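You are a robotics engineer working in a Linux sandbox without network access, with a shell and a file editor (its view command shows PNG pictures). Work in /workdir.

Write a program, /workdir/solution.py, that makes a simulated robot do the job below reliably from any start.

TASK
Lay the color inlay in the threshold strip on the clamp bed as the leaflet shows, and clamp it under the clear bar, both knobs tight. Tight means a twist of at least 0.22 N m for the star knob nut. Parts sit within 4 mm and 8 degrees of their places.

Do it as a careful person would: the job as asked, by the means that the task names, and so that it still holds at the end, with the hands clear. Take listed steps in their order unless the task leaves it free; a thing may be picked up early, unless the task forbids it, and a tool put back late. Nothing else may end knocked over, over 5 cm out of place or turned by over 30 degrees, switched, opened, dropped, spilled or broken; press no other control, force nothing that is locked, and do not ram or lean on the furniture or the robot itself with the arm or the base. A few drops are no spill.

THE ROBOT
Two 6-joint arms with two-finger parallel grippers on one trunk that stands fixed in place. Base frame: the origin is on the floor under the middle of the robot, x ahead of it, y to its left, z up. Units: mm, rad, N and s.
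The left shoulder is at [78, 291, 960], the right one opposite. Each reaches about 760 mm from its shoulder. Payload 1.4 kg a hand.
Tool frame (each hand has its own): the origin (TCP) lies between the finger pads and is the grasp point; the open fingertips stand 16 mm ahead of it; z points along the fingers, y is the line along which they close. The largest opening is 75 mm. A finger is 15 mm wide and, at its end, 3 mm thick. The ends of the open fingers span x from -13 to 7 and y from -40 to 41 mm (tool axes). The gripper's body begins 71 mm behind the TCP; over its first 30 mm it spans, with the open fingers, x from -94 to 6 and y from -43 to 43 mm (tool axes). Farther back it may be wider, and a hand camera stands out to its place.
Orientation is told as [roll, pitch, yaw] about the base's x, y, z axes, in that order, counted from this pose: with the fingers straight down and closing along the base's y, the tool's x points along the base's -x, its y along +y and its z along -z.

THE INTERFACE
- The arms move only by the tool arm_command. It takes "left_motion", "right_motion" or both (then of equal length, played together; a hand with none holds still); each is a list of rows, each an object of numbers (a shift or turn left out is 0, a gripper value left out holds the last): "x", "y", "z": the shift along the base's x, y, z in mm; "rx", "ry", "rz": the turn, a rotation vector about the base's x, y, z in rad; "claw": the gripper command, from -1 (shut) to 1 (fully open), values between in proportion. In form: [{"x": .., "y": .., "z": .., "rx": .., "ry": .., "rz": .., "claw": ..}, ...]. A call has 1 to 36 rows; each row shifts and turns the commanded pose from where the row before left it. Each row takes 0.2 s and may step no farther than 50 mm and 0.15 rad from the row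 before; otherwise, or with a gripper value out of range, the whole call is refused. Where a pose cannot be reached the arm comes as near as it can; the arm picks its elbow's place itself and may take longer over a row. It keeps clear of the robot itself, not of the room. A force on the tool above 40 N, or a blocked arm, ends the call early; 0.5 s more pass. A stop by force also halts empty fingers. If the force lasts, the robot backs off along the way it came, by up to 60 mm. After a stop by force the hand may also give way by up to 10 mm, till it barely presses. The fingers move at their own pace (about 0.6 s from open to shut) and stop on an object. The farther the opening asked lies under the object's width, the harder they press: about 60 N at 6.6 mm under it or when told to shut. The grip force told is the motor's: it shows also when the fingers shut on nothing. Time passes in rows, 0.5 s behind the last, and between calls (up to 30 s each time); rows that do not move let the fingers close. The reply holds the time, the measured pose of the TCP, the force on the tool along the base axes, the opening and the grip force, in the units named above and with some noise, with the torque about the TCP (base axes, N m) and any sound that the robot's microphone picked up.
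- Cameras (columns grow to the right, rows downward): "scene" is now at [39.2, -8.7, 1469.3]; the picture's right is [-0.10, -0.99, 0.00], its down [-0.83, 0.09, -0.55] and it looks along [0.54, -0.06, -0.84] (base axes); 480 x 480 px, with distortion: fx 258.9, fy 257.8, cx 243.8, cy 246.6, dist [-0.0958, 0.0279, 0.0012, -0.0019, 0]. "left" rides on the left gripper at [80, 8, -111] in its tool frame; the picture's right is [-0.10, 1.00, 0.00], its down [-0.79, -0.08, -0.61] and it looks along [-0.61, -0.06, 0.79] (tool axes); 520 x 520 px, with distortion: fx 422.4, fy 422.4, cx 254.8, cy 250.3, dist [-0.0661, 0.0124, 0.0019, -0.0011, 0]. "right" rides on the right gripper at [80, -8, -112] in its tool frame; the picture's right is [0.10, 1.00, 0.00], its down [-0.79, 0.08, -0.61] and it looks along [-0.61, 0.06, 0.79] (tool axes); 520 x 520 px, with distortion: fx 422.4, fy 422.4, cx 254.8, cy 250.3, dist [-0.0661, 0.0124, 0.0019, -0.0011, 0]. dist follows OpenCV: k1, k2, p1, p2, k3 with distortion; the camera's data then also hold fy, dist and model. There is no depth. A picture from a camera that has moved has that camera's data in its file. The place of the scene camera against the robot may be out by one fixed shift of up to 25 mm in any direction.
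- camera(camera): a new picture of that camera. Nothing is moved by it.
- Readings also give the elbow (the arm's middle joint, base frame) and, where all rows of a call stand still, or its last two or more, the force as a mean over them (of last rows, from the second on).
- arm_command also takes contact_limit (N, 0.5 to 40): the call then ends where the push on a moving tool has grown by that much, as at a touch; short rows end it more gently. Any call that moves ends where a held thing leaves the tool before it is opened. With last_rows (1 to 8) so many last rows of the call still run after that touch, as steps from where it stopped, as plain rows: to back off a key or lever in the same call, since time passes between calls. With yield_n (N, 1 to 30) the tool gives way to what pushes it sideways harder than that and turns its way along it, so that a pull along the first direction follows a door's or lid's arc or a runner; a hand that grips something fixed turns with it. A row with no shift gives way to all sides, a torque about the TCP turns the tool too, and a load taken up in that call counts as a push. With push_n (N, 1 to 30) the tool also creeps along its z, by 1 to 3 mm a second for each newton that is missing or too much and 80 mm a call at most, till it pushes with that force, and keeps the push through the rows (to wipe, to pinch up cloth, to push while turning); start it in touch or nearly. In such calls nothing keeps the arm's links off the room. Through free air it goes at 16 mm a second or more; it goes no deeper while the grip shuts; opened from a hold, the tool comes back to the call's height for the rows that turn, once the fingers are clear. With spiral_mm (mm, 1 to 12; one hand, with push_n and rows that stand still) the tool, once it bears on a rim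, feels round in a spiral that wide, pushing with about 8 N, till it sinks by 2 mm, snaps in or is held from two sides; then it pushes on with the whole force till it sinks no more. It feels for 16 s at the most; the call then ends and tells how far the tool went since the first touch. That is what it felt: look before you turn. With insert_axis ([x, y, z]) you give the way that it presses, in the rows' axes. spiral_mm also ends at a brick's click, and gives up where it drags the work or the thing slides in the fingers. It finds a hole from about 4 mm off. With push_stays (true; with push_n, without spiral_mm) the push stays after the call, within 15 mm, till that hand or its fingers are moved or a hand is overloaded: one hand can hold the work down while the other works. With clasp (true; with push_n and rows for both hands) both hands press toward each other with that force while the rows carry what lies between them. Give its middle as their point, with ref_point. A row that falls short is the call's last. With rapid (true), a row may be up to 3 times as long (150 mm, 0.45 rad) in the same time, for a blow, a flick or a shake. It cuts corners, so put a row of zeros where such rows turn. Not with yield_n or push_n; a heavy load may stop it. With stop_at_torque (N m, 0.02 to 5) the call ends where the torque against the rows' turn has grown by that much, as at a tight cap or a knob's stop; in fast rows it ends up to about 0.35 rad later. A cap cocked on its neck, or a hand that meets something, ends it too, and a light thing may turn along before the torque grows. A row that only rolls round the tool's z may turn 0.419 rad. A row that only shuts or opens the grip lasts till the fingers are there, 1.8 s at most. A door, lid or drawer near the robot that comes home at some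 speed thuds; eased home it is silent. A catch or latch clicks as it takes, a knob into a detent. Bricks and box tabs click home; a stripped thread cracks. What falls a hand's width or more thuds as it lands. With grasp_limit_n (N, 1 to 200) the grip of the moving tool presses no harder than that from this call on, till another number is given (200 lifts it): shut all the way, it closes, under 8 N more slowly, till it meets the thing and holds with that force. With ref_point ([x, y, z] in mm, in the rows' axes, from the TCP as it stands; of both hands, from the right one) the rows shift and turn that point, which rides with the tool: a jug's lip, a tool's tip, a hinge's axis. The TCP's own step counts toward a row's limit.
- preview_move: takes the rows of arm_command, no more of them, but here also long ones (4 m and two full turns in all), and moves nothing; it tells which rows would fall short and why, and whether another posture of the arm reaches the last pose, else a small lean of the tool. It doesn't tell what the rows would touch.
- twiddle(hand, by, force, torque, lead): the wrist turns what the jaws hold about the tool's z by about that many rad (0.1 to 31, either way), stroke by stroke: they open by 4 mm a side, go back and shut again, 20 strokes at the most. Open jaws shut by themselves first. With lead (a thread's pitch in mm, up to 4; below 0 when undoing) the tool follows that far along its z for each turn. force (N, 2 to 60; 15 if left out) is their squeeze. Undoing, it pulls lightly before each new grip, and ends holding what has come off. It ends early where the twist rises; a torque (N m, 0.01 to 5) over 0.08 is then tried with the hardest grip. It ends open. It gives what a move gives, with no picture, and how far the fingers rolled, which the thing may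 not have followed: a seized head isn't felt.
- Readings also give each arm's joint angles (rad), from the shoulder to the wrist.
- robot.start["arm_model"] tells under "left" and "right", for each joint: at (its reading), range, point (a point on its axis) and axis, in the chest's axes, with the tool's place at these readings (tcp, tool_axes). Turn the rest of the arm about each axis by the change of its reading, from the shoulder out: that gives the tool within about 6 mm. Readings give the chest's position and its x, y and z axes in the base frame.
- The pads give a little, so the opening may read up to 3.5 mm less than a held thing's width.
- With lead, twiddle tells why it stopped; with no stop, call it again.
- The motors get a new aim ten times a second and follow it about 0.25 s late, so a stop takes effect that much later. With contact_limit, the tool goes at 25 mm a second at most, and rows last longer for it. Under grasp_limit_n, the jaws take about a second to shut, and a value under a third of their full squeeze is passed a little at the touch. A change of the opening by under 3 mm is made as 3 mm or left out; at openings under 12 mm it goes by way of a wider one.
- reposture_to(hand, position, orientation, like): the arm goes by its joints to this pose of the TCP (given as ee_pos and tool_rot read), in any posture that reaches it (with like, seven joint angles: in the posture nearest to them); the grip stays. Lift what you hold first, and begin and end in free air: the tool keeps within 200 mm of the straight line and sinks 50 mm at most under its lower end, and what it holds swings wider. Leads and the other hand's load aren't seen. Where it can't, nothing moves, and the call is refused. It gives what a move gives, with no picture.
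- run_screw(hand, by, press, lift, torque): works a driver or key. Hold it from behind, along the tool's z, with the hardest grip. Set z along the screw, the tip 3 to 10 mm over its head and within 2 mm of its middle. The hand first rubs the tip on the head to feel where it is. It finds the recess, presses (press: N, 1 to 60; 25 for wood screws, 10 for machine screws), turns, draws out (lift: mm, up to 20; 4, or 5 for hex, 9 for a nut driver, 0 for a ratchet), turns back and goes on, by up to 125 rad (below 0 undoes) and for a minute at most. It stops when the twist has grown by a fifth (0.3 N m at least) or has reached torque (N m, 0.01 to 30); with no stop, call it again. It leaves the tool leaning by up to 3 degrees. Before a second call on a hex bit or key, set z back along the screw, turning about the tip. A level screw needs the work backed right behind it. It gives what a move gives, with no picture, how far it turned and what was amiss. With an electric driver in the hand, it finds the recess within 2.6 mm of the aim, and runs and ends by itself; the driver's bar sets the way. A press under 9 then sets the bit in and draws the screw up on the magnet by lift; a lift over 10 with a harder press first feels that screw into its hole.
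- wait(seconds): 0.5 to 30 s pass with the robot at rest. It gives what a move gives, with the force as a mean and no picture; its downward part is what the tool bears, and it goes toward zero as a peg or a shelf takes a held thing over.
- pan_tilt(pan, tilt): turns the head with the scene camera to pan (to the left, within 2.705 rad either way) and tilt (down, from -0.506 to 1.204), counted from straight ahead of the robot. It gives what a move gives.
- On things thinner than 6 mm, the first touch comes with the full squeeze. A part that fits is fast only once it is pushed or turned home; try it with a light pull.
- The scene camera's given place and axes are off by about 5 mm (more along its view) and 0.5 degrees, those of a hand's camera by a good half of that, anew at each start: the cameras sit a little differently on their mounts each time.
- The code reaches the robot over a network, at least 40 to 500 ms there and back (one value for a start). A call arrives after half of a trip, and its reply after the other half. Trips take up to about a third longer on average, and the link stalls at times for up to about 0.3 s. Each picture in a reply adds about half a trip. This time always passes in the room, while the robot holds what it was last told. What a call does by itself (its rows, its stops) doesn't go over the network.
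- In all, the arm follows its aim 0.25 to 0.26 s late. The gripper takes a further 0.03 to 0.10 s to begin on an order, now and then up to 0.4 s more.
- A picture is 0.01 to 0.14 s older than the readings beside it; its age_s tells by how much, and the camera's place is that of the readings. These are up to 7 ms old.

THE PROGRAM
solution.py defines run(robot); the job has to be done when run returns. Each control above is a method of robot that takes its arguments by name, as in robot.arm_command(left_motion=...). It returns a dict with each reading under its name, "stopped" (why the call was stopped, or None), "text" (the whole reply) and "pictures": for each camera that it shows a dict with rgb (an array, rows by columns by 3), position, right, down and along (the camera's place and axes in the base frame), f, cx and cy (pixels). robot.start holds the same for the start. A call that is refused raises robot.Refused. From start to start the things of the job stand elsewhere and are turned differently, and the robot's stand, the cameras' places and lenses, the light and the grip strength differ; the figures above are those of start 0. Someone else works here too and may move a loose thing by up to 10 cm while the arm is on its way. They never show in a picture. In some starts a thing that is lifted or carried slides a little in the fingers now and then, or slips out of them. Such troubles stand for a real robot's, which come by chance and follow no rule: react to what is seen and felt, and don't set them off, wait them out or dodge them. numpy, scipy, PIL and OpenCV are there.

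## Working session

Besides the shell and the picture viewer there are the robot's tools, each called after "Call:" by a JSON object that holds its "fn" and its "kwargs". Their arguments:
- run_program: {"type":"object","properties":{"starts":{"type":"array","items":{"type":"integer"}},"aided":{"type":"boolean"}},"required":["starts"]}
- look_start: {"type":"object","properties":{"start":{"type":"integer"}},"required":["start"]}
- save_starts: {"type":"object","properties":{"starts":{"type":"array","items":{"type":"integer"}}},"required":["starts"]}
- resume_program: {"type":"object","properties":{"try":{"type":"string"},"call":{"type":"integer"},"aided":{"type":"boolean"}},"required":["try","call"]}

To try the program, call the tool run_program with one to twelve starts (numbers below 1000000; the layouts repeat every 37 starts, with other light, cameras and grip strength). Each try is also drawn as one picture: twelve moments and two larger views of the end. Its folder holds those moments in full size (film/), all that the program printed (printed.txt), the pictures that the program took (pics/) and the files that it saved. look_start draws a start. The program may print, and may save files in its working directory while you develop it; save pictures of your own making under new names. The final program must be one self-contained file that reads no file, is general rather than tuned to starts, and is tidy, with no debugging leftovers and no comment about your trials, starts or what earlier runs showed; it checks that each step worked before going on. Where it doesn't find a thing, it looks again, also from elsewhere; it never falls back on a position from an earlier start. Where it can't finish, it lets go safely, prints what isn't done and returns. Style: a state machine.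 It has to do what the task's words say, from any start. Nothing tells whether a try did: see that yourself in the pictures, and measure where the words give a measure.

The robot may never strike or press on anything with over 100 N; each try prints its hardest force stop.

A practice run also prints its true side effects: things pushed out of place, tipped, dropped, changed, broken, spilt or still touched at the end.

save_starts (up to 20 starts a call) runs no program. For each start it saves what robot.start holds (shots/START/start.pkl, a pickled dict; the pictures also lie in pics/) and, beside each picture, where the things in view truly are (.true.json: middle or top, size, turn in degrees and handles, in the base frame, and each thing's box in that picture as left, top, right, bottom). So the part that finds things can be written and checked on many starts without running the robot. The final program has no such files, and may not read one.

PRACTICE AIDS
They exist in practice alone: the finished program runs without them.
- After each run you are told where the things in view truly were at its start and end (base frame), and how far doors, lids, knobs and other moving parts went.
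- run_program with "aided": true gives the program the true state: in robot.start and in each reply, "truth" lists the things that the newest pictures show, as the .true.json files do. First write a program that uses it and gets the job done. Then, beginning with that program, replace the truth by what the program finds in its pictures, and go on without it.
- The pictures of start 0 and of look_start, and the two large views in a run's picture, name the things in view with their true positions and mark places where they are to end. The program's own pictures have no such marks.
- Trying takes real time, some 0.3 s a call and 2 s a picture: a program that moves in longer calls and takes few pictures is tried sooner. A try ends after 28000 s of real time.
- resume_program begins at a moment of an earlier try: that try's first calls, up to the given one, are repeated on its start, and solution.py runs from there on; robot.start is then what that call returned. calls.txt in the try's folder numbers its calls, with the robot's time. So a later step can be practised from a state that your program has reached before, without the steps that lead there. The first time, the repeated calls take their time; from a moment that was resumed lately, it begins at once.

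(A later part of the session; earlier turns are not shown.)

```bash
cd /workdir; cat src/30_view.py src/40_things.py src/50_fit.py
```

```text
# ----------------------------------------------------------------- pictures


def hues(colour):
    """Red and blue against green, and the brightness of green, all as logarithms."""
    logs = np.log(colour + 4)
    return np.stack([logs[..., 0] - logs[..., 1], logs[..., 2] - logs[..., 1], logs[..., 1]], axis=-1)


class View:
    """One picture, with the pose of its camera and the pixels that the hand leaves free."""

    def __init__(self, picture, T=None):
        self.image = picture["rgb"].astype(np.float32)
        self.size = self.image.shape[1::-1]
        self.focal = np.array([picture["f"], picture.get("fy", picture["f"])], float)
        self.centre = np.array([picture["cx"], picture["cy"]], float)
        self.dist = np.array(picture.get("dist", np.zeros(5)), float)
        u, _, vt = np.linalg.svd(np.array([picture["right"], picture["down"], picture["along"]], float).T)
        self.told = pose(picture["position"], u @ vt)
        self.T = self.told if T is None else T
        self.free = np.ones(self.image.shape[:2], np.uint8)
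        self.wood = None

    def pixels(self, local):
        """Pixels of points in the camera's frame; those out of sight land far outside."""
        depth = np.maximum(local[..., 2], 1e-3)
        x, y = np.clip(local[..., 0] / depth, -1.6, 1.6), np.clip(local[..., 1] / depth, -1.6, 1.6)
        k1, k2, p1, p2, k3 = self.dist
        r2 = x * x + y * y
        k = 1 + r2 * (k1 + r2 * (k2 + r2 * k3))
        bent = [x * k + 2 * p1 * x * y + p2 * (r2 + 2 * x * x), y * k + p1 * (r2 + 2 * y * y) + 2 * p2 * x * y]
        return np.stack(bent, axis=-1) * self.focal + self.centre

    def project(self, points):
        return self.pixels(apply(inverse(self.T), points))

    def rays(self, pixels):
        """Sight lines in the camera's frame, scaled to a depth of one."""
        K = np.array([[self.focal[0], 0, self.centre[0]], [0, self.focal[1], self.centre[1]], [0, 0, 1]])
        flat = cv2.undistortPoints(np.array(pixels, float).reshape(-1, 1, 2), K, self.dist).reshape(-1, 2)
        return np.c_[flat, np.ones(len(flat))]

    def on_level(self, pixels, z):
        d = self.rays(pixels) @ self.T[:3, :3].T
        return self.T[:3, 3] + d * ((z - self.T[2, 3]) / np.minimum(d[:, 2], -1e-3))[:, None]

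    def is_free(self, pixels, border=4):
        u, v = np.moveaxis(np.rint(pixels).astype(int), -1, 0)
        inside = (u >= border) & (v >= border) & (u < self.size[0] - border) & (v < self.size[1] - border)
        return inside & (self.free[v * inside, u * inside] > 0)

    def sample(self, pixels, image=None):
        at = np.asarray(pixels, np.float32)
        image = self.image if image is None else image
        return cv2.remap(image, at[..., 0], at[..., 1], cv2.INTER_LINEAR, borderMode=cv2.BORDER_REPLICATE)


def edge_points(solid, eye, creases=False):
    """The outline of a solid as seen from eye: points, tangents, outward directions, crease flags."""
    sight = unit(solid.points - eye)
    a, b = -(solid.face_a * sight).sum(1), -(solid.face_b * sight).sum(1)
    crease = np.minimum(a, b) > 0.15
    keep = ((a > 0) != (b > 0)) | (crease & creases)
    out = unit(np.cross(solid.tangents, sight))
    out *= np.where((out * (solid.face_a + solid.face_b)).sum(1) < 0, -1, 1)[:, None]
    points = solid.points + solid.fillet * out
    return points[keep], solid.tangents[keep], out[keep], crease[keep]


def find_edges(view, T, points, tangents, out, reach, likeness=None, gap=2.5):
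    """Searches across each model edge point for the picture's edge.

    Returns the points that were in sight, the lines found (in the camera's frame, scaled so that
    line . point / depth is a distance in pixels) and the strength of each edge.
    """
    M = inverse(view.T) @ T
    at = view.pixels(apply(M, points))
    along = unit(view.pixels(apply(M, points + 0.2 * tangents)) - at)
    across = along[:, ::-1] * [1, -1]
    across *= np.where((across * (view.pixels(apply(M, points + 0.2 * out)) - at)).sum(1) < 0, -1, 1)[:, None]
    seen = view.is_free(at) & (apply(M, points)[:, 2] > 20)
    if not seen.any():
        return np.zeros((0, 3)), np.zeros((0, 3)), np.zeros(0)
    points, at, along, across = points[seen], at[seen], along[seen], across[seen]
    pad = int(2 * gap)
    steps = np.arange(-int(2 * reach) - pad, int(2 * reach) + pad + 1) / 2
    probes = at[:, None] + steps[:, None] * across[:, None]
    profile = sum(view.sample(probes + k * along[:, None]) for k in (-1.5, -0.5, 0.5, 1.5)) / 4
    n = len(steps)
    slope = np.linalg.norm(profile[:, pad + 2:n - pad + 2] - profile[:, pad - 2:n - pad - 2], axis=2)
    score = np.minimum(slope, 40 + 0.15 * slope) * view.is_free(probes[:, pad:-pad], 2)
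    if likeness is not None:
        score = score * likeness(profile[:, :-2 * pad], profile[:, 2 * pad:])
    score[:, 1:-1] *= (slope[:, 1:-1] >= slope[:, :-2]) & (slope[:, 1:-1] >= slope[:, 2:])
    steps = steps[pad:-pad]
    best = 1 + np.argmax((score * np.exp(-0.5 * (steps / reach) ** 2))[:, 1:-1], axis=1)
    rows = np.arange(len(best))
    before, peak, after = (slope[rows, best + k] for k in (-1, 0, 1))
    fine = np.clip(0.25 * (before - after) / np.minimum(before - 2 * peak + after, -1e-6), -0.25, 0.25)
    found = at + (steps[best] + fine)[:, None] * across
    lines = np.cross(view.rays(found), view.rays(found + along))
    lines *= view.focal[0] / np.linalg.norm(lines[:, :2], axis=1, keepdims=True)
    return points, lines, score[rows, best]


def edge_errors(M, points, lines):
    """Pixel distances of model points from their lines, and the derivatives by nudged(M, x)."""
    arm = points @ M[:3, :3].T
    local = arm + M[:3, 3]
    errors = (lines * local).sum(1) / local[:, 2]
    slope = (lines - errors[:, None] * UP) / local[:, 2:]
    return errors, np.c_[slope, np.cross(arm, slope)]




# ----------------------------------------------------------------- the things of the job
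# The bench frame has the base's axes, and its origin on the board under the middle of the bed.
# Each thing's own frame has its length along x and its origin in the middle of its underside.

BOARD_HEIGHT, TABLE = 752.0, -12.0
BED_TOP, STUD_TOP, STUD_PLACE, STUD_RADIUS = 18.0, 61.0, 152.3, 4.0
STRIP_SIZE, GROOVE_SIZE = (264.0, 55.6, 13.0), (241.4, 30.6, 3.0)
BAR_SIZE = (336.0, 34.0, 12.0)
PIECE_WIDTH, PIECE_HEIGHT = 30.0, 12.5
KNOB_HEIGHT, HUB_HEIGHT, HUB_RADIUS, LOBE_RADIUS = 23.0, 13.0, 10.0, 19.5
ACROSS = pose(R=rot_z(-math.pi / 2))
HALF_TURN = pose(R=rot_z(math.pi))

BED = Solid(box(92.4, 340.4, 1.8, BED_TOP - 1.8), 4.0, fillet=1.8)
BOARD = Solid(np.add(box(308.0, 798.0, TABLE + 1, -1.0), (-20, 0, 0)), 6.0, fillet=1.0)
PINS = [Solid(lathe([(4, BED_TOP), (4, BED_TOP + 5), (2, BED_TOP + 8)], centre), 1.5)
        for centre in [(0, 136.9), (0, -136.9), *itertools.product((-32.5, 32.5), (-95.3, 95.3))]]
STUDS = [Solid(lathe([(STUD_RADIUS, BED_TOP), (STUD_RADIUS, 57), (3, 58.5)], (0, y)), 2.0)
         for y in (STUD_PLACE, -STUD_PLACE)]

# The leaflet's pattern, in the order of laying: for the left half of the groove, each piece's
# middle and the ends of its far and near sides. The right half is the same, turned half round.
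PATTERN = [
    ("black", -105, (-15, 15), (-15, 3)),
    ("pink", -84, (-6, 18), (-18, 6)),
    ("green", -60, (-6, 6), (-18, 18)),
    ("brown", -36, (-18, 18), (-6, 6)),
    ("blue", -12, (-6, 18), (-18, 6)),
]

# Hues of level faces against the board's wood, and what is added on a side, over wood or table.
HUES = {
    "wood": (0, 0, -0.1), "shaded wood": (0.04, -0.12, -0.9), "table": (-0.15, 0.23, -0.15),
    "orange": (0.55, -0.4, -0.5), "white": (-0.13, 0.22, 0.3), "black": (-0.11, 0.21, -0.8),
    "pink": (0.1, 0.19, 0.0), "green": (-0.27, -0.12, -0.12), "brown": (0.2, -0.02, -0.45),
    "blue": (-0.36, 0.46, -0.26),
}
SHADES = np.array([(0.15, -0.2, -0.85), (0.02, -0.03, -0.85)])
HUE_WEIGHTS = np.array([1.0, 1.0, 0.3])


Jaw = collections.namedtuple("Jaw", "axis centre half_height shifts skews fit_to_lay")


class Kind:
    """The shape and colour of a loose part, the ways in which it can lie and the ways to grip it."""

    def __init__(self, name, colour, solids, downs, period, jaws, force):
        self.name, self.colour, self.solids, self.period = name, colour, solids, period
        self.jaws, self.force = jaws, force
        self.corners = np.vstack([solid.corners for solid in solids])
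        self.height = self.corners[:, 2].max()
        self.radius = np.linalg.norm(self.corners[:, :2], axis=1).max()
        self.middle = self.height / 2 * UP
        self.rim = np.vstack([self.corners, *(solid.points for solid in solids)])
        self.surface = np.vstack([self.corners[::1 + len(self.corners) // 20], self.rim[len(self.corners)::3]])
        self.edged = solids
        turns = np.cross(downs, -UP) + (1e-9, 0, 0)
        self.rests = rot_exp(unit(turns) * np.arccos(unit(downs) @ -UP)[:, None])
        ups = self.rests[:, 2]
        self.crowns = self.middle + 0.9 * ups * (ups @ (self.corners - self.middle).T).max(axis=1, keepdims=True)

    def likeness(self, colours, wood):
        """From 0 to 1, how well the colours suit some face of this kind."""
        off, misfits = (hues(colours) - wood - HUES[self.colour]) * HUE_WEIGHTS, []
        for shade in SHADES * HUE_WEIGHTS:
            depth = np.clip(off @ shade / (shade @ shade), -0.2, 1.3)
            misfits.append(((off - depth[..., None] * shade) ** 2).sum(-1))
        return np.exp(-(np.minimum(*misfits) / 0.17 ** 2) ** 2)


class Piece(Kind):
    def __init__(self, colour, middle, far, near):
        half, level = PIECE_WIDTH / 2, PIECE_HEIGHT / 2
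        outline = np.array([(far[0], half), (far[1], half), (near[1], -half), (near[0], -half)], float)
        sides = unit((np.roll(outline, -1, axis=0) - outline) @ [(0, 1, 0), (-1, 0, 0)])
        period = math.pi if far[0] == -near[1] else math.tau
        centre = np.r_[max(far[0], near[0]) + min(far[1], near[1]), 0, 2 * level] / 2
        jaws = [Jaw(sides[0], centre, level, (-2.5, 0, 2.5), (0, 12, -12, 22, -22), True),
                Jaw(unit(sides[1] - sides[3]), centre * (0.5, 1, 1), level, (0,), (0, 12, -12), False),
                Jaw(UP, centre, 12, (0,), (0, 15, -15, 30, -30), False)]
        solid = Solid(prism(outline, 0, PIECE_HEIGHT), 3.0)
        super().__init__(colour + " piece", colour, [solid], [-UP, UP, *sides], period, jaws, 14)
        seat = pose((middle, 0, STRIP_SIZE[2] - GROOVE_SIZE[2]))
        self.seats = [seat, HALF_TURN @ seat]


class Knob(Kind):
    def __init__(self):
        turns = degrees(-20, 20, 8)
        lobe = (LOBE_RADIUS - 2.2 + 2.2 * np.cos(6 * turns))[:, None] * np.stack([np.cos(turns), np.sin(turns)], axis=1)
        pair = np.array(prism([*lobe, *-lobe], HUB_HEIGHT, KNOB_HEIGHT))
        star = [Solid(pair @ rot_z(turn), 4.0, beyond=16.3) for turn in degrees(0, 120, 60)]
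        hub = Solid(lathe([(HUB_RADIUS, 0), (HUB_RADIUS, HUB_HEIGHT)], sides=12), 20.0)
        centre = (HUB_HEIGHT + KNOB_HEIGHT) / 2 * UP
        jaws = [Jaw(rot_z(turn)[:, 0], centre, 5, (0,), (0, 12, -12), True) for turn in degrees(30, 150, 60)]
        downs = [-UP, UP, (0, 1, 0), (0, 0.88, -0.47)]
        super().__init__("knob", "black", [*star, hub], downs, math.pi / 3, jaws, 20)
        self.edged = star


class Slab(Kind):
    def __init__(self, name, colour, size):
        shifts = np.arange(-size[0] / 2 + 12, size[0] / 2, (size[0] - 24) / 12)
        jaws = [Jaw(np.eye(3)[1], size[2] / 2 * UP, size[2] / 2, shifts, (0, 8, -8), True)]
        super().__init__(name, colour, [Solid(box(*size[:2], 0, size[2]), 3.0)], [-UP], math.pi, jaws, 45)
        self.size = size


def tint(hue):
    """The green that the clear bar adds to both the wood and the table."""
    return hue @ (-0.837, -0.546, 0.0)


class Thing:
    """A loose part, with its pose on the bench where that is known."""

    def __init__(self, kind):
        self.kind, self.T, self.last_place, self.laid = kind, None, None, False

    def forget(self):
        if self.T is not None:
            self.last_place = self.middle
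        self.T, self.laid = None, False

    @property
    def middle(self):
        return apply(self.T, self.kind.middle)


PIECES = [Piece(*row) for row in PATTERN]
KNOB, STRIP, BAR = Knob(), Slab("strip", "white", STRIP_SIZE), Slab("bar", None, BAR_SIZE)

# One finger, with y counted outward from its pad.
FINGER_OUTER = np.array([[5.64, 3.22, 13.17], [5.84, 7.55, -11.96], [6.13, 24.87, -53.99]])
FINGER_INNER = np.array([[-7.49, -0.52, 12.38], [-51.3, 2.24, -35.8]])
FINGER_TIP = np.array([[4.22, 0.21, 16.97], [4.92, 2.03, 18.02]])
FINGER_LENGTH = 17.0


def both_fingers(points, opening):
    points = np.asarray(points, float) + (0, opening / 2, 0)
    return points, points * (1, -1, 1)


def between(a, b, shares):
    return np.add(a, np.outer(shares, np.subtract(b, a)))


# ----------------------------------------------------------------- fitting shapes to pictures

Fit = collections.namedtuple("Fit", "T information share count")


def spread(*sigmas):
    return np.diag(np.array(sigmas, float) ** 2)


def narrowing(reach):
    return [*np.geomspace(reach, 2, 1 + int(math.log2(reach))), 2]


def fit_edges(views, T, outline, doubt, reaches, centre=None):
    """Moves a shape from pose T until its outline lies on the edges in the pictures.

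    outline(view, eye, reach) yields (points, tangents, outward directions, likeness) in the shape's
    frame. doubt is the covariance of the pose about centre. The share of the fit is the part of
    the outline in sight that found its edge.
    """
    centre, prior = T if centre is None else centre, np.linalg.inv(doubt)
    information, share, count = np.zeros((6, 6)), 0.0, 0
    for reach in reaches:
        matches, expected = [], 0
        for view in views:
            eye = apply(inverse(T), view.T[:3, 3])
            for points, tangents, out, likeness in outline(view, eye, reach):
                points, lines, strength = find_edges(view, T, points, tangents, out, reach, likeness)
                expected += len(points)
                matches.append((view.T, points[strength > 6], lines[strength > 6]))
        if sum(len(points) for _, points, _ in matches) < 6:
            return Fit(T, np.zeros((6, 6)), 0.0, 0)
        for _ in range(4):
            errors, slopes = [], []
            for camera, points, lines in matches:
                e, J = edge_errors(inverse(camera) @ T, points, lines)
                errors.append(e)
                slopes.append(J @ np.kron(np.eye(2), camera[:3, :3].T))
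            e, J = np.concatenate(errors), np.vstack(slopes)
            w = 1 / (1 + (e / max(0.6, reach / 3)) ** 2) / max(1.8, reach / 3) ** 2
            information = J.T @ (J * w[:, None])
            T = nudged(T, -np.linalg.solve(information + prior, J.T @ (w * e) + prior @ offset(T, centre)))
        count = int((abs(e) < 1.2).sum())
        share = count / expected
    return Fit(T, information, share, count)


DIRECTIONS = np.stack([np.cos(degrees(0, 345, 15)), np.sin(degrees(0, 345, 15))])


def extent(points):
    """How far a cloud of picture points reaches in each direction."""
    return (points @ DIRECTIONS).max(axis=-2)


class Blob:
    """A patch of one colour, by its extent on the camera's undistorted picture plane."""

    def __init__(self, view, mask):
        contour = max(cv2.findContours(mask, cv2.RETR_EXTERNAL, cv2.CHAIN_APPROX_NONE)[0], key=len)
        self.view, self.mask, self.area = view, mask, int(mask.sum())
        rim = contour[:, 0].astype(float)
        reach = view.rays(rim)[:, :2] @ DIRECTIONS * view.focal[0]
        self.extent = reach.max(axis=0) + 0.4
        self.whole = view.is_free(rim[reach.argmax(axis=0)] + 3 * DIRECTIONS.T, 1)
        self.middle = np.argwhere(mask).mean(axis=0)[::-1]

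    def errors(self, corners, T):
        """By how many pixels the shape at T oversteps the patch; where that is cut off, only falling short counts."""
        local = apply(inverse(self.view.T) @ T, corners)
        over = extent(local[..., :2] / np.maximum(local[..., 2:], 10)) * self.view.focal[0] - self.extent
        return np.where(self.whole, over, np.minimum(over, 0))

    def fit(self, corners, T, doubt):
        root = np.linalg.cholesky(doubt)

        def residuals(z):
            return np.r_[self.errors(corners, nudged(T, root @ z)) / 1.5, z]

        best = least_squares(residuals, np.zeros(6), loss="soft_l1", max_nfev=25)
        return nudged(T, root @ best.x), best.cost


def blobs(view, mask, smallest):
    mask = cv2.morphologyEx(mask.astype(np.uint8) & view.free, cv2.MORPH_OPEN, np.ones((3, 3), np.uint8))
    count, labels, stats, _ = cv2.connectedComponentsWithStats(mask, connectivity=4)
    found = [Blob(view, (labels == k).astype(np.uint8)) for k in range(1, count) if stats[k, 4] >= smallest]
    return sorted(found, key=lambda blob: -blob.area)


def finger_outline(opening):
    shares = np.linspace(0.15, 0.85, 12)
    edges = [(*FINGER_OUTER[:2], (0, 1, 0), shares), (*FINGER_OUTER[1:], (0, 1, 0), shares),
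             (*FINGER_INNER, (0, -1, 0), shares), (*FINGER_TIP, (0, 0, 1), (0.4, 0.6))]
    points = np.vstack([between(a, b, s) for a, b, _, s in edges])
    tangents = np.vstack([np.tile(unit(b - a), (len(s), 1)) for a, b, _, s in edges])
    out = np.vstack([np.tile(o, (len(s), 1)) for _, _, o, s in edges])

    def darker_inside(inside, outside):
        return np.clip((outside.sum(-1) - inside.sum(-1)) / 150, 0, 1) * (inside.max(-1) < 110)

    parts = [np.vstack(both_fingers(a, w)) for a, w in ((points, opening), (tangents, 0), (out, 0))]
    return lambda view, eye, reach: [(*parts, darker_inside)]


def find_mount(arm, picture):
    """Where the camera sits on the hand, from where it sees the open fingers."""
    view = View(picture, np.eye(4))
    doubt = spread(3, 3, 3, 0.002, 0.002, 0.002)
    fit = fit_edges([view], inverse(arm.told_mount), finger_outline(arm.opening), doubt, (22, 14, 8, 4, 3))
    return inverse(fit.T), fit.share


def hide_fingers(view, arm):
    covered = np.zeros_like(view.free)
    finger = np.vstack([FINGER_TIP, FINGER_OUTER, [(6, 32, -70), (-60, 2, -60)], FINGER_INNER[::-1]])
    for corners in both_fingers(finger, arm.opening):
        cv2.fillPoly(covered, [np.int32(view.pixels(apply(inverse(arm.mount), corners)))], 1)
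    covered[372:] = 1
    view.free = 1 - cv2.dilate(covered, np.ones((9, 9), np.uint8))
```

```bash
cd /workdir; cat src/55_find.py; cat dev/t_first.py dev/debug.py
```

```text
# ----------------------------------------------------------------- finding loose parts

BOARD_LOW, BOARD_HIGH = np.array([-175.0, -400.0]), np.array([135.0, 400.0])
ROOM_LOW, ROOM_HIGH = np.array([-225.0, -540.0]), np.array([245.0, 540.0])
BARE_WOOD = np.array([(x, y, 0) for x in range(-170, 131, 10) for y in range(-395, 396, 10) if abs(x) > 65 or abs(y) > 190])
TURNS = degrees(0, 337.5, 22.5)
MAP_CELL = 3.0


def off_board(points):
    """How far points lie outside the board's outline, below zero inside."""
    return np.maximum(BOARD_LOW - points[..., :2], points[..., :2] - BOARD_HIGH).max(axis=-1)


def nearest_edge(point):
    """The way out over the edge of the board that is nearest to the point."""
    k = np.argmax(np.r_[BOARD_LOW - point[:2], point[:2] - BOARD_HIGH])
    return np.eye(3)[k % 2] * (1 if k > 1 else -1)


def unrest(kind, T):
    """By how many mm a pose fails to be one of rest on the board, on the table or leaning from one to the other."""
    cloud = apply(T, kind.rim)
    outside, z = off_board(cloud), cloud[..., 2]
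    to_board = np.where(z < 0, np.maximum(outside, z), np.hypot(np.maximum(outside, 0), z)).min(axis=-1)
    to_table = z.min(axis=-1) - TABLE
    level = (T[..., None, 2, :3] * kind.rests[:, 2]).sum(-1).max(axis=-1) > 0.9995
    overhang = np.maximum(off_board(T[..., :3, 3] + T[..., :3, :3] @ kind.middle), 0)
    lying = np.minimum(np.hypot(to_board, overhang), np.hypot(to_table, np.minimum(to_board, 0)))
    return np.where(level, lying, np.hypot(to_board, to_table))


def lyings(kind, point, rests, yaws, tips):
    """Poses in which the kind might rest with its middle over the point."""
    outside = off_board(point)
    near = kind.radius + 12
    ways = [(0, 0.0)] * int(outside < near) + [(0, TABLE)] * int(outside > -near)
    ways += [(tip, TABLE) for tip in tips if abs(outside) < near]
    rest, yaw, way = grid(rests, yaws, range(len(ways)))
    tip, level = np.array(ways)[way].T
    R = rot_exp(np.outer(tip, np.cross(UP, nearest_edge(point)))) @ rot_z(yaw) @ kind.rests[rest]
    p = point - R @ kind.middle
    p[:, 2] = level - (R[:, 2] @ kind.corners.T).min(axis=1)
    return pose(p, R), rest


class Patch:
    """Part of a picture at about a pixel a mm, with a map of the edges that face each way."""

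    HALF = 50

    def __init__(self, view, kind, pixel):
        self.view, self.kind, self.pixel = view, kind, pixel
        self.ray = unit(view.T[:3, :3] @ view.rays([pixel])[0])
        self.scale = view.focal[0] / np.linalg.norm(view.on_level([pixel], 6)[0] - view.T[:3, 3])
        steps = np.arange(-self.HALF, self.HALF + 1.0)
        at = pixel + self.scale * np.stack(np.meshgrid(steps, steps), axis=-1)
        colours = view.sample(at, cv2.GaussianBlur(view.image, (0, 0), 0.6 * self.scale))
        self.free = view.is_free(at)
        self.like = kind.likeness(colours, view.wood).astype(np.float32)
        down, right = np.gradient(hues(colours) * (2, 2, 1), axis=(0, 1))
        self.maps = []
        for c, s in zip(np.cos(TURNS), np.sin(TURNS)):
            across, along = (np.linalg.norm(a * right + b * down, axis=-1) for a, b in ((c, s), (-s, c)))
            inside = np.roll(self.like, (round(2.6 * s), round(2.6 * c)), axis=(0, 1))
            edge = across - 0.7 * along
            edge = np.clip(1.35 * edge / np.maximum(cv2.dilate(edge, np.ones((3, 3))), 0.13), 0, 1)
            self.maps.append(np.where(self.free, edge * inside, 0.45))
        self.maps = np.array(self.maps, np.float32)

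    def aimed(self, T, rest, shifts):
        """The poses slid level so that their crowns show at the shifts from the patch's centre."""
        crown = apply(T, self.kind.crowns[rest][:, None])[:, 0]
        return shifted(T, self.view.on_level(self.pixel + self.scale * shifts, crown[:, 2]) - crown)

    def scores(self, T, shifts):
        """For each pose and shift: the worth of the outline that is found, and its share of the whole."""
        points, tangents, a, b, lengths = (np.vstack([getattr(solid, name) for solid in self.kind.edged])
                                           for name in ("points", "tangents", "face_a", "face_b", "lengths"))
        sight, up = -self.ray @ T[:, :3, :3], T[:, 2, :3]
        seen_a, seen_b = sight @ a.T > 0.1, sight @ b.T > 0.1
        at, ahead, out = ((self.view.project(apply(T, p)) - self.pixel) / self.scale
                          for p in (points, points + tangents, points + a + b))
        along = ahead - at
        weight = (seen_a | seen_b) * np.linalg.norm(along, axis=-1) * lengths[:, 0] / 4
        weight *= np.where(np.minimum(up @ a.T, up @ b.T) < -0.7, 0.4, 1)
        weight *= np.where(seen_a & seen_b, np.clip(abs(up @ (a - b).T), 0.3, 1) ** 2, 1)
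        across = along[..., ::-1] * (1, -1)
        across *= np.sign((across * (out - at)).sum(-1, keepdims=True))
        turn = np.rint(np.arctan2(across[..., 1], across[..., 0]) / TURNS[1]).astype(int) % len(TURNS)
        size, room = 2 * self.HALF + 1, self.HALF - abs(shifts).max()
        u, v = np.moveaxis(np.clip(np.rint(at), -room, room).astype(int) + self.HALF, -1, 0)
        cells = ((turn * size + v) * size + u)[..., None] + shifts @ (1, size)
        found = (weight[:, None].astype(np.float32) @ self.maps.ravel()[cells])[:, 0]
        whole = weight.sum(axis=1, keepdims=True)
        return found - 0.45 * whole, found / (whole + 1e-6)


def thing_outline(kind, T=None, covers=()):
    """The outline for fit_edges of a loose part, less what the covers hide of it near pose T."""

    def outline(view, eye, reach):
        def alike(inside, outside):
            return kind.likeness(inside, view.wood)

        def tinted(inside, outside):
            return logistic(60 * (tint(hues(inside) - hues(outside)) - 0.03))

        for solid in kind.edged:
            points, tangents, out, _ = edge_points(solid, eye, creases=kind.colour is not None)
            keep = unhidden(points, eye, [(s, np.eye(4)) for s in kind.solids if s is not solid], 0.0, 1.0)
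            keep &= unhidden(points, eye, [(s, inverse(T) @ place) for s, place in covers], 1.5, 3.5)
            yield points[keep], tangents[keep], out[keep], alike if kind.colour else tinted

    return outline


def unhidden(points, eye, covers, margin, lift):
    """Which points eye can see past the covers, once they are lifted a little toward it."""
    keep = np.ones(len(points), bool)
    lifted = points + lift * unit(eye - points)
    for solid, T in covers:
        back = inverse(T)
        keep &= ~solid.hides(apply(back, eye), apply(back, lifted), margin)
    return keep


def resting_doubt(kind, T, reach=3.0):
    """How far off a resting pose may be: little in height and tilt unless it leans."""
    tips = np.full(2, 0.003)
    if (kind.rests[:, 2] @ T[2, :3]).max() < 0.9995:
        tips = 0.5 / kind.radius + 0.025 * abs(np.cross(UP, nearest_edge(T[:3, 3]))[:2])
    return spread(reach, reach, 0.3 + 10 * tips.max(), *tips, reach / kind.radius)


def match(view, kind, pixel):
    """The best resting pose of a small part near a pixel: its worth, the share of its outline found, the pose."""
    patch, point = Patch(view, kind, pixel), view.on_level([pixel], 6)[0]
    shifts = np.stack(grid(*[np.arange(-14, 15)] * 2), axis=1)
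    shifts = shifts[(shifts.sum(axis=1) % 2 == 0) & (np.linalg.norm(shifts, axis=1) < 14.5)]
    best = (-math.inf, 0.0, None)
    for rests, yaws in (([0], np.arange(0, kind.period, 0.1)), (range(1, len(kind.rests)), degrees(0, 352.5, 7.5))):
        T, rest = lyings(kind, point, rests, yaws, degrees(14, 46, 4))
        T = patch.aimed(T, rest, np.zeros((len(T), 2)))
        misses = unrest(kind, T)
        likely = misses < max(4.5, misses.min() + 1)
        T, rest = T[likely], rest[likely]
        worth = patch.scores(T, shifts)[0]
        T = patch.aimed(T, rest, shifts[worth.argmax(axis=1)])
        worth = worth.max(axis=1) - np.maximum(unrest(kind, T) - 0.5, 0)
        for _ in range(4):
            k = worth.argmax()
            worth[(T[:, :3, :3] * T[k, :3, :3]).sum(axis=(1, 2)) > 2.9] -= 1.0
            worth[k] = -math.inf
            fitted = fit_edges([view], T[k], thing_outline(kind), resting_doubt(kind, T[k]), (3, 2, 2)).T
            value, share = (float(a[0, 0]) for a in patch.scores(fitted[None], np.zeros((1, 2), int)))
            value -= max(unrest(kind, fitted) - 0.5, 0) + 1.5 * (rest[k] > 0)
            if kind is KNOB and abs(fitted[2, 2]) > 0.7:
                end = view.project(apply(fitted, lathe([(6, KNOB_HEIGHT * (fitted[2, 2] > 0))])))
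                value -= 6 * abs(kind.likeness(view.sample(end[None]), view.wood).mean() - (fitted[2, 2] > 0))
            best = max(best, (value, share, fitted), key=lambda found: found[0])
        if best[1] > 0.8 and off_board(point) < -10:
            break
    return best


def seeds(view):
    """Even patches of the parts' colours, of about a part's size: pairs of colour and middle pixel."""
    smooth = hues(cv2.GaussianBlur(view.image, (0, 0), 1.0)) - view.wood
    names = list(HUES)
    label = np.argmin([(((smooth - HUES[name]) * HUE_WEIGHTS) ** 2).sum(-1) for name in names], axis=0)
    even = np.linalg.norm(np.gradient(smooth[..., 2]), axis=0) < 0.06
    found = []
    for colour in (piece.colour for piece in PIECES):
        mask = ((label == names.index(colour)) & even).astype(np.uint8) & view.free
        mask = cv2.morphologyEx(mask, cv2.MORPH_OPEN, np.ones((4, 4), np.uint8))
        _, _, stats, middles = cv2.connectedComponentsWithStats(mask, connectivity=4)
        for (_, _, width, height, area), pixel in zip(stats[1:], middles[1:]):
            point = view.on_level([pixel], 6)[0]
            size = np.linalg.norm(point - view.T[:3, 3]) / view.focal[0]
            inside = np.all(point[:2] > ROOM_LOW) and np.all(point[:2] < ROOM_HIGH)
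            if inside and size < 1.25 and area * size ** 2 > 70 and max(width, height) * size < 70:
                found.append((-area, colour, pixel))
    return [(colour, pixel) for _, colour, pixel in sorted(found, key=lambda seed: seed[0])]


def slab_map(views, kind):
    """A map of the bench from above: above zero where the long part's colour shows, below where it does not."""
    xs, ys = (np.arange(low, high, MAP_CELL) for low, high in zip(ROOM_LOW, ROOM_HIGH))
    cells = np.stack(np.meshgrid(xs, ys, 6.0, indexing="ij"), axis=-1)[:, :, 0]
    votes, weights = 0, 1e-3
    for view in views:
        pixels = view.project(cells)
        hue = hues(view.sample(pixels, cv2.blur(view.image, (3, 3)))) - view.wood
        if kind is BAR:
            shows = (tint(hue) > 0.045) & (tint(hue) < 0.22)
        else:
            shows = (np.linalg.norm((hue - HUES["white"])[..., :2], axis=-1) < 0.15) & (hue[..., 2] > 0.06)
            shows &= cells[..., 0] < BOARD_HIGH[0] + 60
        weight = view.is_free(pixels) * (400 / np.linalg.norm(cells - view.T[:3, 3], axis=-1)) ** 4
        votes, weights = votes + weight * (2.0 * shows - 1), weights + weight
    return (votes / weights).astype(np.float32)


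def match_slab(views, kind, covers):
    """The resting pose of a long part that shows whole in the pictures taken together, or None."""
    chart, best = slab_map(views, kind), (0.0, None, None)
    sizes = [np.rint(np.add(kind.size[1::-1], rim) / MAP_CELL / 2).astype(int) * 2 + 1 for rim in (-8, 2, 20)]
    for yaw in degrees(0, 177.5, 2.5):
        kernels = [np.zeros((129, 129), np.float32) for _ in sizes]
        for kernel, size in zip(kernels, sizes):
            corners = cv2.boxPoints(((64, 64), tuple(map(float, size - 1)), -math.degrees(yaw)))
            cv2.fillConvexPoly(kernel, np.int32(16 * corners), 1.0, shift=4)
        ring = kernels[2] - kernels[1]
        score = cv2.filter2D(chart, -1, kernels[0] / kernels[0].sum() - ring / ring.sum(), borderType=cv2.BORDER_CONSTANT)
        if score.max() > best[0]:
            best = (score.max(), yaw, ROOM_LOW + MAP_CELL * np.array(np.unravel_index(score.argmax(), score.shape)))
    log("slab", kind.name, best[0], best[1], best[2])  #dbg
    if best[0] < 0.9:
        return None
    return refit_slab(views, kind, pose([*best[2], 0], rot_z(best[1])), covers, 12, 0.4)


def refit_slab(views, kind, T, covers, reach, least_share):
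    """Fits a long part near T in each way that it may rest there; None if it does not show there."""
    best = (least_share, None)
    for way in range(3):
        fitted = T
        for reaches in (narrowing(reach), (3, 2, 2)):
            poses = lyings(kind, apply(fitted, kind.middle), [0], [heading(fitted)], degrees(3, 45, 0.5))[0]
            poses = poses[np.where(poses[:, 2, 2] < 0.9995, 2, poses[:, 2, 3] < -1) == way]
            if len(poses) == 0 or unrest(kind, poses).min() > 7:
                break
            fitted = poses[unrest(kind, poses).argmin()]
            fit = fit_edges(views, fitted, thing_outline(kind, fitted, covers), resting_doubt(kind, fitted, 6), reaches)
            fitted = fit.T
        else:
            log("  way", way, fit.share, fit.count, float(unrest(kind, fitted)), fitted[:3, 3], np.degrees(tilt(fitted)))  #dbg
            if fit.count > 30:
                best = max(best, (fit.share - 0.03 * unrest(kind, fitted), fitted), key=lambda found: found[0])
    return best[1]
def describe(T):
    y=T[:3,1]; yaw=np.arctan2(-y[0],y[1]); roll=np.arcsin(y[2]); z=(rot_z(yaw)@rot_x(roll)).T@T[:3,2]
    return 'y%d l%d r%d'%tuple(np.rint(np.degrees([yaw,np.arctan2(-z[0],-z[2]),roll])))
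def startup(robot):
    b = Bench(robot)
    for arm in b.arms:
        arm.mount, share = find_mount(arm, robot.start["pictures"][arm.name])
        q0 = arm.q
        arm.sweep(lambda s: forward(arm.side, between(q0, PARKED, s)))
    b.find_bed()
    views = []
    for arm in b.arms:
        s = arm.side
        for point, away, yaw, slant in [((0, -20*s, 10), 430, 0, 0.3), ((0, -100*s, 10), 260, -1.2*s, 0.2), ((0, -100*s, 10), 250, 1.6*s, 0.5),
                ((-130, -40*s, 0), 380, 0, 0), ((130, -70*s, 0), 380, 0, 0.3), ((-110, -330*s, 0), 380, 0, 0), ((60, -330*s, 0), 380, 0, 0.1)]:
            v = b.look_at(arm, point, away, yaw, slant)
            if v is not None:
                b.notice(v); views.append(v)
    for k in (STRIP, BAR): b.all_of(k)[0].T = match_slab(views, k, b.covers())
    b.search(b.things, None, views)
    return b
def run(robot):
    b = startup(robot); w = Worker(b)
    jobs = [(STRIP, None)] + [(k, i) for k in PIECES[:2] for i in (0, 1)]
    for k, i in jobs:
        goal = STRIP_PLACE if k is STRIP else w.strip.T @ k.seats[i]
        th = min([t for t in b.all_of(k) if not t.laid], key=lambda t: np.linalg.norm(t.middle - goal[:3, 3]))
        P = Planner(b, th, goal)
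        for step in range(3):
            arm = w.take(P)
            c, g = P.laying(arm, arm.in_hand[None])
            log("laying cost", c[0])
            if c[0] < 5: break
            w.put_aside(arm, P)
        if k is STRIP:
            w.lay_slab(arm, g[0], 8); w.fit_inlay(b.look(arm))
        else:
            if i == 0:
                b.travel(arm, w.hand_at(arm, shifted(g[0], (-110, 0, 0)), 110))
                o = b.other(arm); cloud = apply(arm.tool, hand_points(arm, 30))
                T = b.vantage(o, th.middle, 170, None, 1.2, [(Solid(cloud, 1e3, fillet=25.0), np.eye(4))])
                if T is not None: b.travel(o, T); b.look(o); log("side view", th.T.ravel().round(3).tolist()); b.park(o)
            w.lay_piece(arm, g[0], False); w.check_piece(arm, th, g[0])
        th.laid = True
    print("ok")


import pickle, time as _time
VIEWS = []
_LOG = []
np.set_printoptions(precision=1, suppress=True, linewidth=200)
def log(*a):
    if not _LOG: _LOG.append(open("dbg.txt", "w"))
    print(*[round(float(x), 2) if isinstance(x, (float, np.floating)) else x for x in a], file=_LOG[0], flush=True)
def show(x):
    return np.r_[x[:3], np.degrees(x[3:])]
def record(view, name, arm=None):
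    d = dict(name=name, rgb=view.image.astype(np.uint8), T=view.T.copy(), told=view.told, focal=view.focal, centre=view.centre, dist=view.dist, free=np.packbits(view.free))
    if arm is not None:
        d.update(tool=arm.tool, mount=arm.mount, opening=arm.opening, q=arm.q, base=arm.model.base, pinned=view.pinned)
    view.index = len(VIEWS)
    VIEWS.append(None)
    with open("views.pkl", "ab") as f: pickle.dump(d, f)
```

```bash
cd /workdir; cat src/60_bench.py
```

```text
# ----------------------------------------------------------------- the bench

PARKED = np.array([-0.85, 0.08, 1.65, 1.35, math.pi / 2, -0.5])
SIGHT_LINE = unit([0.0, -0.28, 1.0])
TABLE_TOP = Solid(box(3000, 3000, -100, TABLE), 1e3)
LEAFLET = Solid([(x, y, z) for x, z in ((238, TABLE), (290, 280), (500, 280), (500, TABLE)) for y in (-330, 330)], 1e3)
TUB = Solid(np.add(box(240, 200, TABLE, 70), (175, 558, 0)), 1e3)
STUD_ROOM = [Solid(np.add(box(12, 12, 0, STUD_TOP), (0, y, 0)), 1e3) for y in (STUD_PLACE, -STUD_PLACE)]
FIXED = [(solid, np.eye(4)) for solid in (TABLE_TOP, LEAFLET, TUB, BOARD, BED, *STUD_ROOM)]


def finger_points(opening):
    points = []
    for z in (FINGER_LENGTH, 12, 6, 0, -7, -15, -25, -36, -54):
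        far = np.interp(z, (-54, -36, 12.4, FINGER_LENGTH), (-68, -51, -7.5, -6.5))
        thick = np.interp(z, (-54, -12, 13, FINGER_LENGTH), (25, 7.6, 3.3, 2.6))
        points += [(x, y, z) for x in np.linspace(far, 6, int((6 - far) / 9) + 2) for y in (0, thick)]
    return np.vstack(both_fingers(points, opening))


def hand_points(arm, opening):
    """Points on the hand's surface, in the tool frame."""
    body = np.stack(grid(np.linspace(-94, 6, 10), np.linspace(-43, 43, 9), [-71]), axis=1)
    wrist = np.stack(grid([-96, -44, 8], [-48, 0, 48], [-101, -150, -200]), axis=1)
    camera = apply(arm.mount, np.stack(grid([-22, 0, 22], [-22, 0, 22], [4, -40]), axis=1))
    return np.vstack([finger_points(opening), body, wrist, camera])


def clearance(poses, points, obstacles):
    """For each pose of a cloud of points, its least distance from the obstacles."""
    cloud = apply(poses.reshape(-1, 4, 4), points)
    low, high = cloud.min(axis=(0, 1)) - 60, cloud.max(axis=(0, 1)) + 60
    least = np.full(len(cloud), 60.0)
    for solid, T in obstacles:
        corners = apply(T, solid.corners)
        if np.all(corners.max(axis=0) > low) and np.all(corners.min(axis=0) < high):
            planes = solid.planes @ inverse(T)
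            gaps = (cloud @ planes[:, :3].T + planes[:, 3]).max(axis=2) - solid.fillet
            least = np.minimum(least, gaps.min(axis=1))
    return least.reshape(poses.shape[:-2])


def redness(colour):
    return np.log((colour[..., 0] + 4) / (colour[..., 1] + 4))


def warmth(colour):
    return np.log((colour[..., 0] + 4) / (colour[..., 2] + 4))


class Bench:
    """The board with its bed and loose things, as far as they are known, and the arms over it."""

    def __init__(self, robot):
        self.robot = robot
        self.arms = [Arm(robot, "left"), Arm(robot, "right")]
        self.things = [Thing(kind) for kind in (STRIP, *PIECES, *PIECES, BAR, KNOB, KNOB)]
        self.bed_redness, self.wood = {}, {}

    def all_of(self, kind):
        return [thing for thing in self.things if thing.kind is kind]

    def bodies(self, without=()):
        return [(solid, thing.T) for thing in self.things for solid in thing.kind.solids
                if thing.T is not None and thing not in without]

    def obstacles(self, without=()):
        return FIXED + self.bodies(without)

    def fixture_outline(self, camera):
        least_red = self.bed_redness[camera]

        def bed(inside, outside):
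            red = redness(inside)
            return logistic(15 * (red - least_red)) * logistic(20 * (red - redness(outside) - 0.12))

        def board(inside, outside):
            return logistic(25 * (warmth(inside) - warmth(outside) - 0.12)) * logistic(15 * (least_red - redness(inside)))

        def outline(view, eye, reach):
            parts = [(BED, bed, 1.5), (BOARD, board, 3.0)]
            if reach < 5 and np.linalg.norm(eye) < 450:
                parts += [(solid, None, 1.5) for solid in PINS + STUDS]
            covers = self.covers()
            for solid, likeness, margin in parts:
                points, tangents, out, _ = edge_points(solid, eye)
                keep = view.is_free(view.project(points))
                others = [cover for cover in covers if cover[0] is not solid and (likeness or cover[0] is not BED)]
                keep[keep] = unhidden(points[keep], eye, others, margin, margin + 2)
                yield points[keep], tangents[keep], out[keep], likeness

        return outline

    def search_bed(self, view, camera, T, doubt):
        """Finds the bed from afar as the red patch of the right shape."""
        red = redness(cv2.blur(view.image, (3, 3))) * (view.image[..., 0] > 60)
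        found = []
        for least_red in (0.22, 0.28, 0.34, 0.40, 0.46, 0.52):
            for blob in blobs(view, red > least_red, 600)[:3]:
                start = T
                if camera == "scene":
                    start = pose(view.on_level([blob.middle], BOARD_HEIGHT)[0], T[:3, :3])
                rough, cost = blob.fit(BED.corners * 1.01, start, doubt)
                if cost < 60:
                    self.bed_redness[camera] = float(np.median(red[blob.mask > 0])) - 0.13
                    fit = fit_edges([view], rough, self.fixture_outline(camera), doubt, (6, 4, 2, 2), start)
                    found.append((fit.count, self.bed_redness[camera], fit))
        if not found or max(f[0] for f in found) < 80:
            return None
        _, self.bed_redness[camera], fit = max(found, key=lambda f: f[0])
        return fit

    def find_bed(self):
        """Places the robot against the bench with the head's camera."""
        for head in (None, (0.0, 0.95), (0.35, 0.9), (-0.35, 0.9), (0.0, 0.7)):
            if head:
                self.robot.pan_tilt(pan=head[0], tilt=head[1])
            view = View(self.robot.camera(camera="scene")["pictures"]["scene"])
            record(view, "scene")  #dbg
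            fit = self.search_bed(view, "scene", np.eye(4), spread(40, 40, 15, 0.012, 0.012, 0.15))
            if fit and fit.share > 0.65:
                log("bed", fit.T[:3, 3], np.degrees(heading(fit.T)), fit.share, fit.count, self.bed_redness)  #dbg
                place = pose([*fit.T[:2, 3], (fit.T[2, 3] + BOARD_HEIGHT) / 2], rot_z(heading(fit.T)))
                for arm in self.arms:
                    arm.model = Calibration(arm.side, inverse(place))
                return
        raise Setback("the clamp bed is not in sight")

    def look(self, arm):
        """A picture from the hand, its place pinned down by the bed and board where they show."""
        view = View(self.robot.camera(camera=arm.name)["pictures"][arm.name])
        arm.arrive(view.told @ inverse(arm.told_mount))
        arm.model.last_miss = np.eye(4)
        hide_fingers(view, arm)
        view.T = arm.tool @ arm.mount
        self.carry(arm)
        to_origin = np.eye(6)
        to_origin[:3, 3:] = np.cross(np.eye(3), arm.tool[:3, 3])
        doubt = 2 * to_origin @ arm.model.doubt(arm.q) @ to_origin.T
        if arm.name in self.bed_redness:
            fit = self.follow_bed(view, arm.name, doubt)
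        else:
            fit = self.search_bed(view, arm.name, np.eye(4), doubt)
        view.pinned = fit is not None and fit.count >= 25 and fit.share > 0.55
        before = arm.tool  #dbg
        if view.pinned:
            view.T = inverse(fit.T) @ view.T
            arm.model.learn(arm.q, view.T @ inverse(arm.mount), to_origin.T @ fit.information @ to_origin)
            self.carry(arm)
        self.weigh_light(view, arm.name)
        log("look", len(VIEWS), arm.name, fit and (round(fit.share, 2), fit.count), "at", arm.tool[:3, 3], "moved", show(offset(arm.tool, before)))  #dbg
        record(view, arm.name, arm)  #dbg
        return view

    def covers(self, without=()):
        return [(solid, np.eye(4)) for solid in (BED, *STUDS)] + self.bodies(without)

    def in_sight(self, view, points, without=()):
        seen = view.is_free(view.project(points))
        seen[seen] = unhidden(points[seen], view.T[:3, 3], self.covers(without), 2.0, 0.0)
        return seen

    def weigh_light(self, view, camera):
        """Takes the board's wood as the picture's measure of colour, or else that of the last picture."""
        pixels = view.project(BARE_WOOD[self.in_sight(view, BARE_WOOD)])
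        if len(pixels) > 25:
            self.wood[camera] = np.median(hues(view.sample(pixels[None])[0]), axis=0)
        view.wood = self.wood.get(camera)

    def follow_bed(self, view, camera, doubt):
        """Finds the bed and the board near where the arm's model puts them."""
        point = view.on_level([(view.size[0] / 2, 150)], 0)[0]
        J = np.c_[np.eye(3), -np.cross(np.eye(3), point)]
        pixels = math.sqrt(np.trace(J @ doubt @ J.T)) * view.focal[0] / np.linalg.norm(point - view.T[:3, 3])
        fits = []
        for widen in (1, 2.5):
            reaches = narrowing(min(50, widen * max(10, 2 * pixels)))
            fits.append(fit_edges([view], np.eye(4), self.fixture_outline(camera), doubt * widen ** 2, reaches))
            if fits[0].share > 0.85:
                break
        return fits[-1] if fits[-1].share > fits[0].share + 0.04 else fits[0]

    @staticmethod
    def carry(arm):
        if arm.held:
            arm.held.T = arm.tool @ arm.in_hand

    def moving_points(self, arm, opening=None):
        points = hand_points(arm, arm.opening if opening is None else opening)
        if arm.held:
            points = np.vstack([points, apply(arm.in_hand, arm.held.kind.surface)])
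        return points

    def travel(self, arm, T, opening=None, step=42.0):
        """Goes to T through free air, by the joints, lifting the shoulder as far as things require."""
        start, (end, reachable) = backward(arm.side, arm.aim)[0], arm.model.joints(T)
        if not reachable:
            raise Setback(f"the {arm.name} arm does not reach there")
        points, obstacles = self.moving_points(arm), self.obstacles([arm.held])

        def joints(shares, lift):
            q = between(start, end, logistic(9 * (shares - 0.5)) * 1.0225 - 0.01125 if lift else shares)
            q[:, 1] -= lift * np.sin(math.pi * shares) ** 0.7
            return q

        shares, ways = np.linspace(0, 1, 25), []
        for lift in (0, 0.06, 0.12, 0.2, 0.3, 0.45):
            room = clearance(arm.model.tool(joints(shares, lift)), points, obstacles)
            wanted = np.minimum(22, np.minimum(room[0] + 90 * shares, room[-1] + 90 * (1 - shares)) - 4)
            ways.append((min(0, (room - wanted).min()), -lift))
            if ways[-1][0] == 0:
                break
        lift = -max(ways)[1]
        arm.sweep(lambda shares: forward(arm.side, joints(np.clip(shares, 0, 1), lift)), step, rest=2, opening=opening)
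        self.carry(arm)

    def park(self, arm):
        if abs(arm.q - PARKED).max() > 0.1:
            self.travel(arm, arm.model.tool(PARKED))

    def use(self, arm):
        """Clears the bench of the other arm."""
        self.park(self.other(arm))

    def other(self, arm):
        return self.arms[arm is self.arms[0]]

    def vantage(self, arm, point, away, yaw=None, slant=0.0, obstacles=()):
        """A pose from which the hand's camera has the point in clear sight, or None."""
        yaws, leans, ranges = grid(degrees(-180, 170, 10), degrees(-45, 30, 7.5), away * np.array([1, 1.2, 1.45]))
        R = attitude(yaws, leans)
        sight = R @ arm.mount[:3, :3] @ SIGHT_LINE
        poses = pose(point - ranges[:, None] * sight - R @ arm.mount[:3, 3], R)
        q, reachable = arm.model.joints(poses)
        cost = 2 * abs(np.arccos(-sight[:, 2]) - slant) + 3 * (ranges / away - 1)
        cost += 0.25 * np.linalg.norm(q - arm.q, axis=1) if yaw is None else abs(wrap(yaws - yaw))
        points, obstacles = self.moving_points(arm), self.obstacles([arm.held]) + list(obstacles)
        for k in np.argsort(cost + 1e3 * ~reachable)[:min(80, reachable.sum())]:
            if clearance(poses[k], points, obstacles) > 25:
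                return poses[k]
        return None

    def look_at(self, arm, point, away, yaw=None, slant=0.0):
        T = self.vantage(arm, np.array(point, float), away, yaw, slant)
        if T is None:
            return None
        self.use(arm)
        self.travel(arm, T)
        return self.look(arm)

    def notice(self, view, wanted=None):
        """Brings the small loose parts up to date with a picture; the wanted one is measured anew."""
        if view.wood is None:
            return
        spots = [(colour, pixel, view.on_level([pixel], 6)[0]) for colour, pixel in seeds(view)]
        loose = [thing for thing in self.things if thing.kind.radius < 50 and not thing.laid
                 and thing not in (arm.held for arm in self.arms)]
        for thing in loose:
            if thing.T is not None and self.shows_whole(view, thing.kind, thing.T, [thing]):
                near = [np.linalg.norm(point - thing.middle) < 30 for colour, _, point in spots if colour == thing.kind.colour]
                if thing is wanted or not any(near):
                    thing.forget()
        for colour, pixel, point in spots:
            missing = [thing for thing in loose if thing.T is None and thing.kind.colour == colour]
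            if not missing or not self.in_sight(view, point[None])[0]:
                continue
            kinds = [kind for kind in (KNOB, *PIECES) if kind.colour == colour]
            worth, share, T, kind = max(((*match(view, kind, pixel), kind) for kind in kinds), key=lambda m: m[0])
            missing = [thing for thing in missing if thing.kind is kind]
            if missing and worth > 5 and share > 0.62 and self.shows_whole(view, kind, T):
                thing = min(missing, key=lambda t: 150 if t.last_place is None else np.linalg.norm(t.last_place - point))
                thing.T = T
                log("  found", kind.name, worth, share, thing.middle, np.degrees(heading(T)), np.degrees(tilt(T)))  #dbg

    def shows_whole(self, view, kind, T, without=()):
        near = np.linalg.norm(T[:3, 3] - view.T[:3, 3]) < 500
        return near and self.in_sight(view, apply(T, kind.surface), without).mean() > 0.9

    def search(self, things, near=None, views=()):
        """Looks over the bench, outward from near and from ever other sides, till the things are found."""
        views = list(views)
        xs, ys = grid(np.arange(-200, 221, 30), np.arange(-480, 481, 30))
        cells = np.c_[xs, ys, 0 * xs + 3.0]
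        cells = cells[clearance(pose(cells), np.zeros((1, 3)), [(BED, np.eye(4)), (TUB, np.eye(4))]) > 12]
        surround = np.array([(0, 0, 0), (22, 0, 0), (-22, 0, 0), (0, 22, 0), (0, -22, 0)])
        order = np.hypot(*((cells - (near if near is not None else (-20, 0, 0)))[:, :2] * (1, 0.6)).T)
        for away, slant, turn in ((400, 0.15, 0.0), (300, 0.45, 0.9), (260, 0.2, -0.9)):
            unseen, counted = np.ones(len(cells), bool), len(views) if turn else 0
            while True:
                for view in views[counted:]:
                    free = view.is_free(view.project(cells[:, None] + surround)).all(axis=1)
                    unseen &= ~(free & (np.linalg.norm(cells - view.T[:3, 3], axis=1) < 1.2 * away))
                if len(views) > counted:
                    for thing in things:
                        if thing.T is None and thing.kind.radius > 50:
                            thing.T = match_slab([v for v in views[-8:] if v.wood is not None], thing.kind, self.covers())
                counted = len(views)
                if all(thing.T is not None for thing in things):
                    return
                if not unseen.any():
                    break
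                first = np.argmin(order + 1e4 * ~unseen)
                group = unseen & (np.linalg.norm(cells - cells[first], axis=1) < 0.3 * away)
                unseen[first] = False
                point = cells[group].mean(axis=0)
                arm = self.nearest_arm(point)
                view = self.look_at(arm, point, away, turn * arm.side, slant)
                if view is not None:
                    self.notice(view)
                    views.append(view)
        raise Setback(" and ".join(f"a {thing.kind.name}" for thing in things if thing.T is None) + " cannot be found")

    def nearest_arm(self, point):
        return min(self.arms, key=lambda arm: np.linalg.norm(apply(arm.model.base, shoulder(arm.side)) - point))
```

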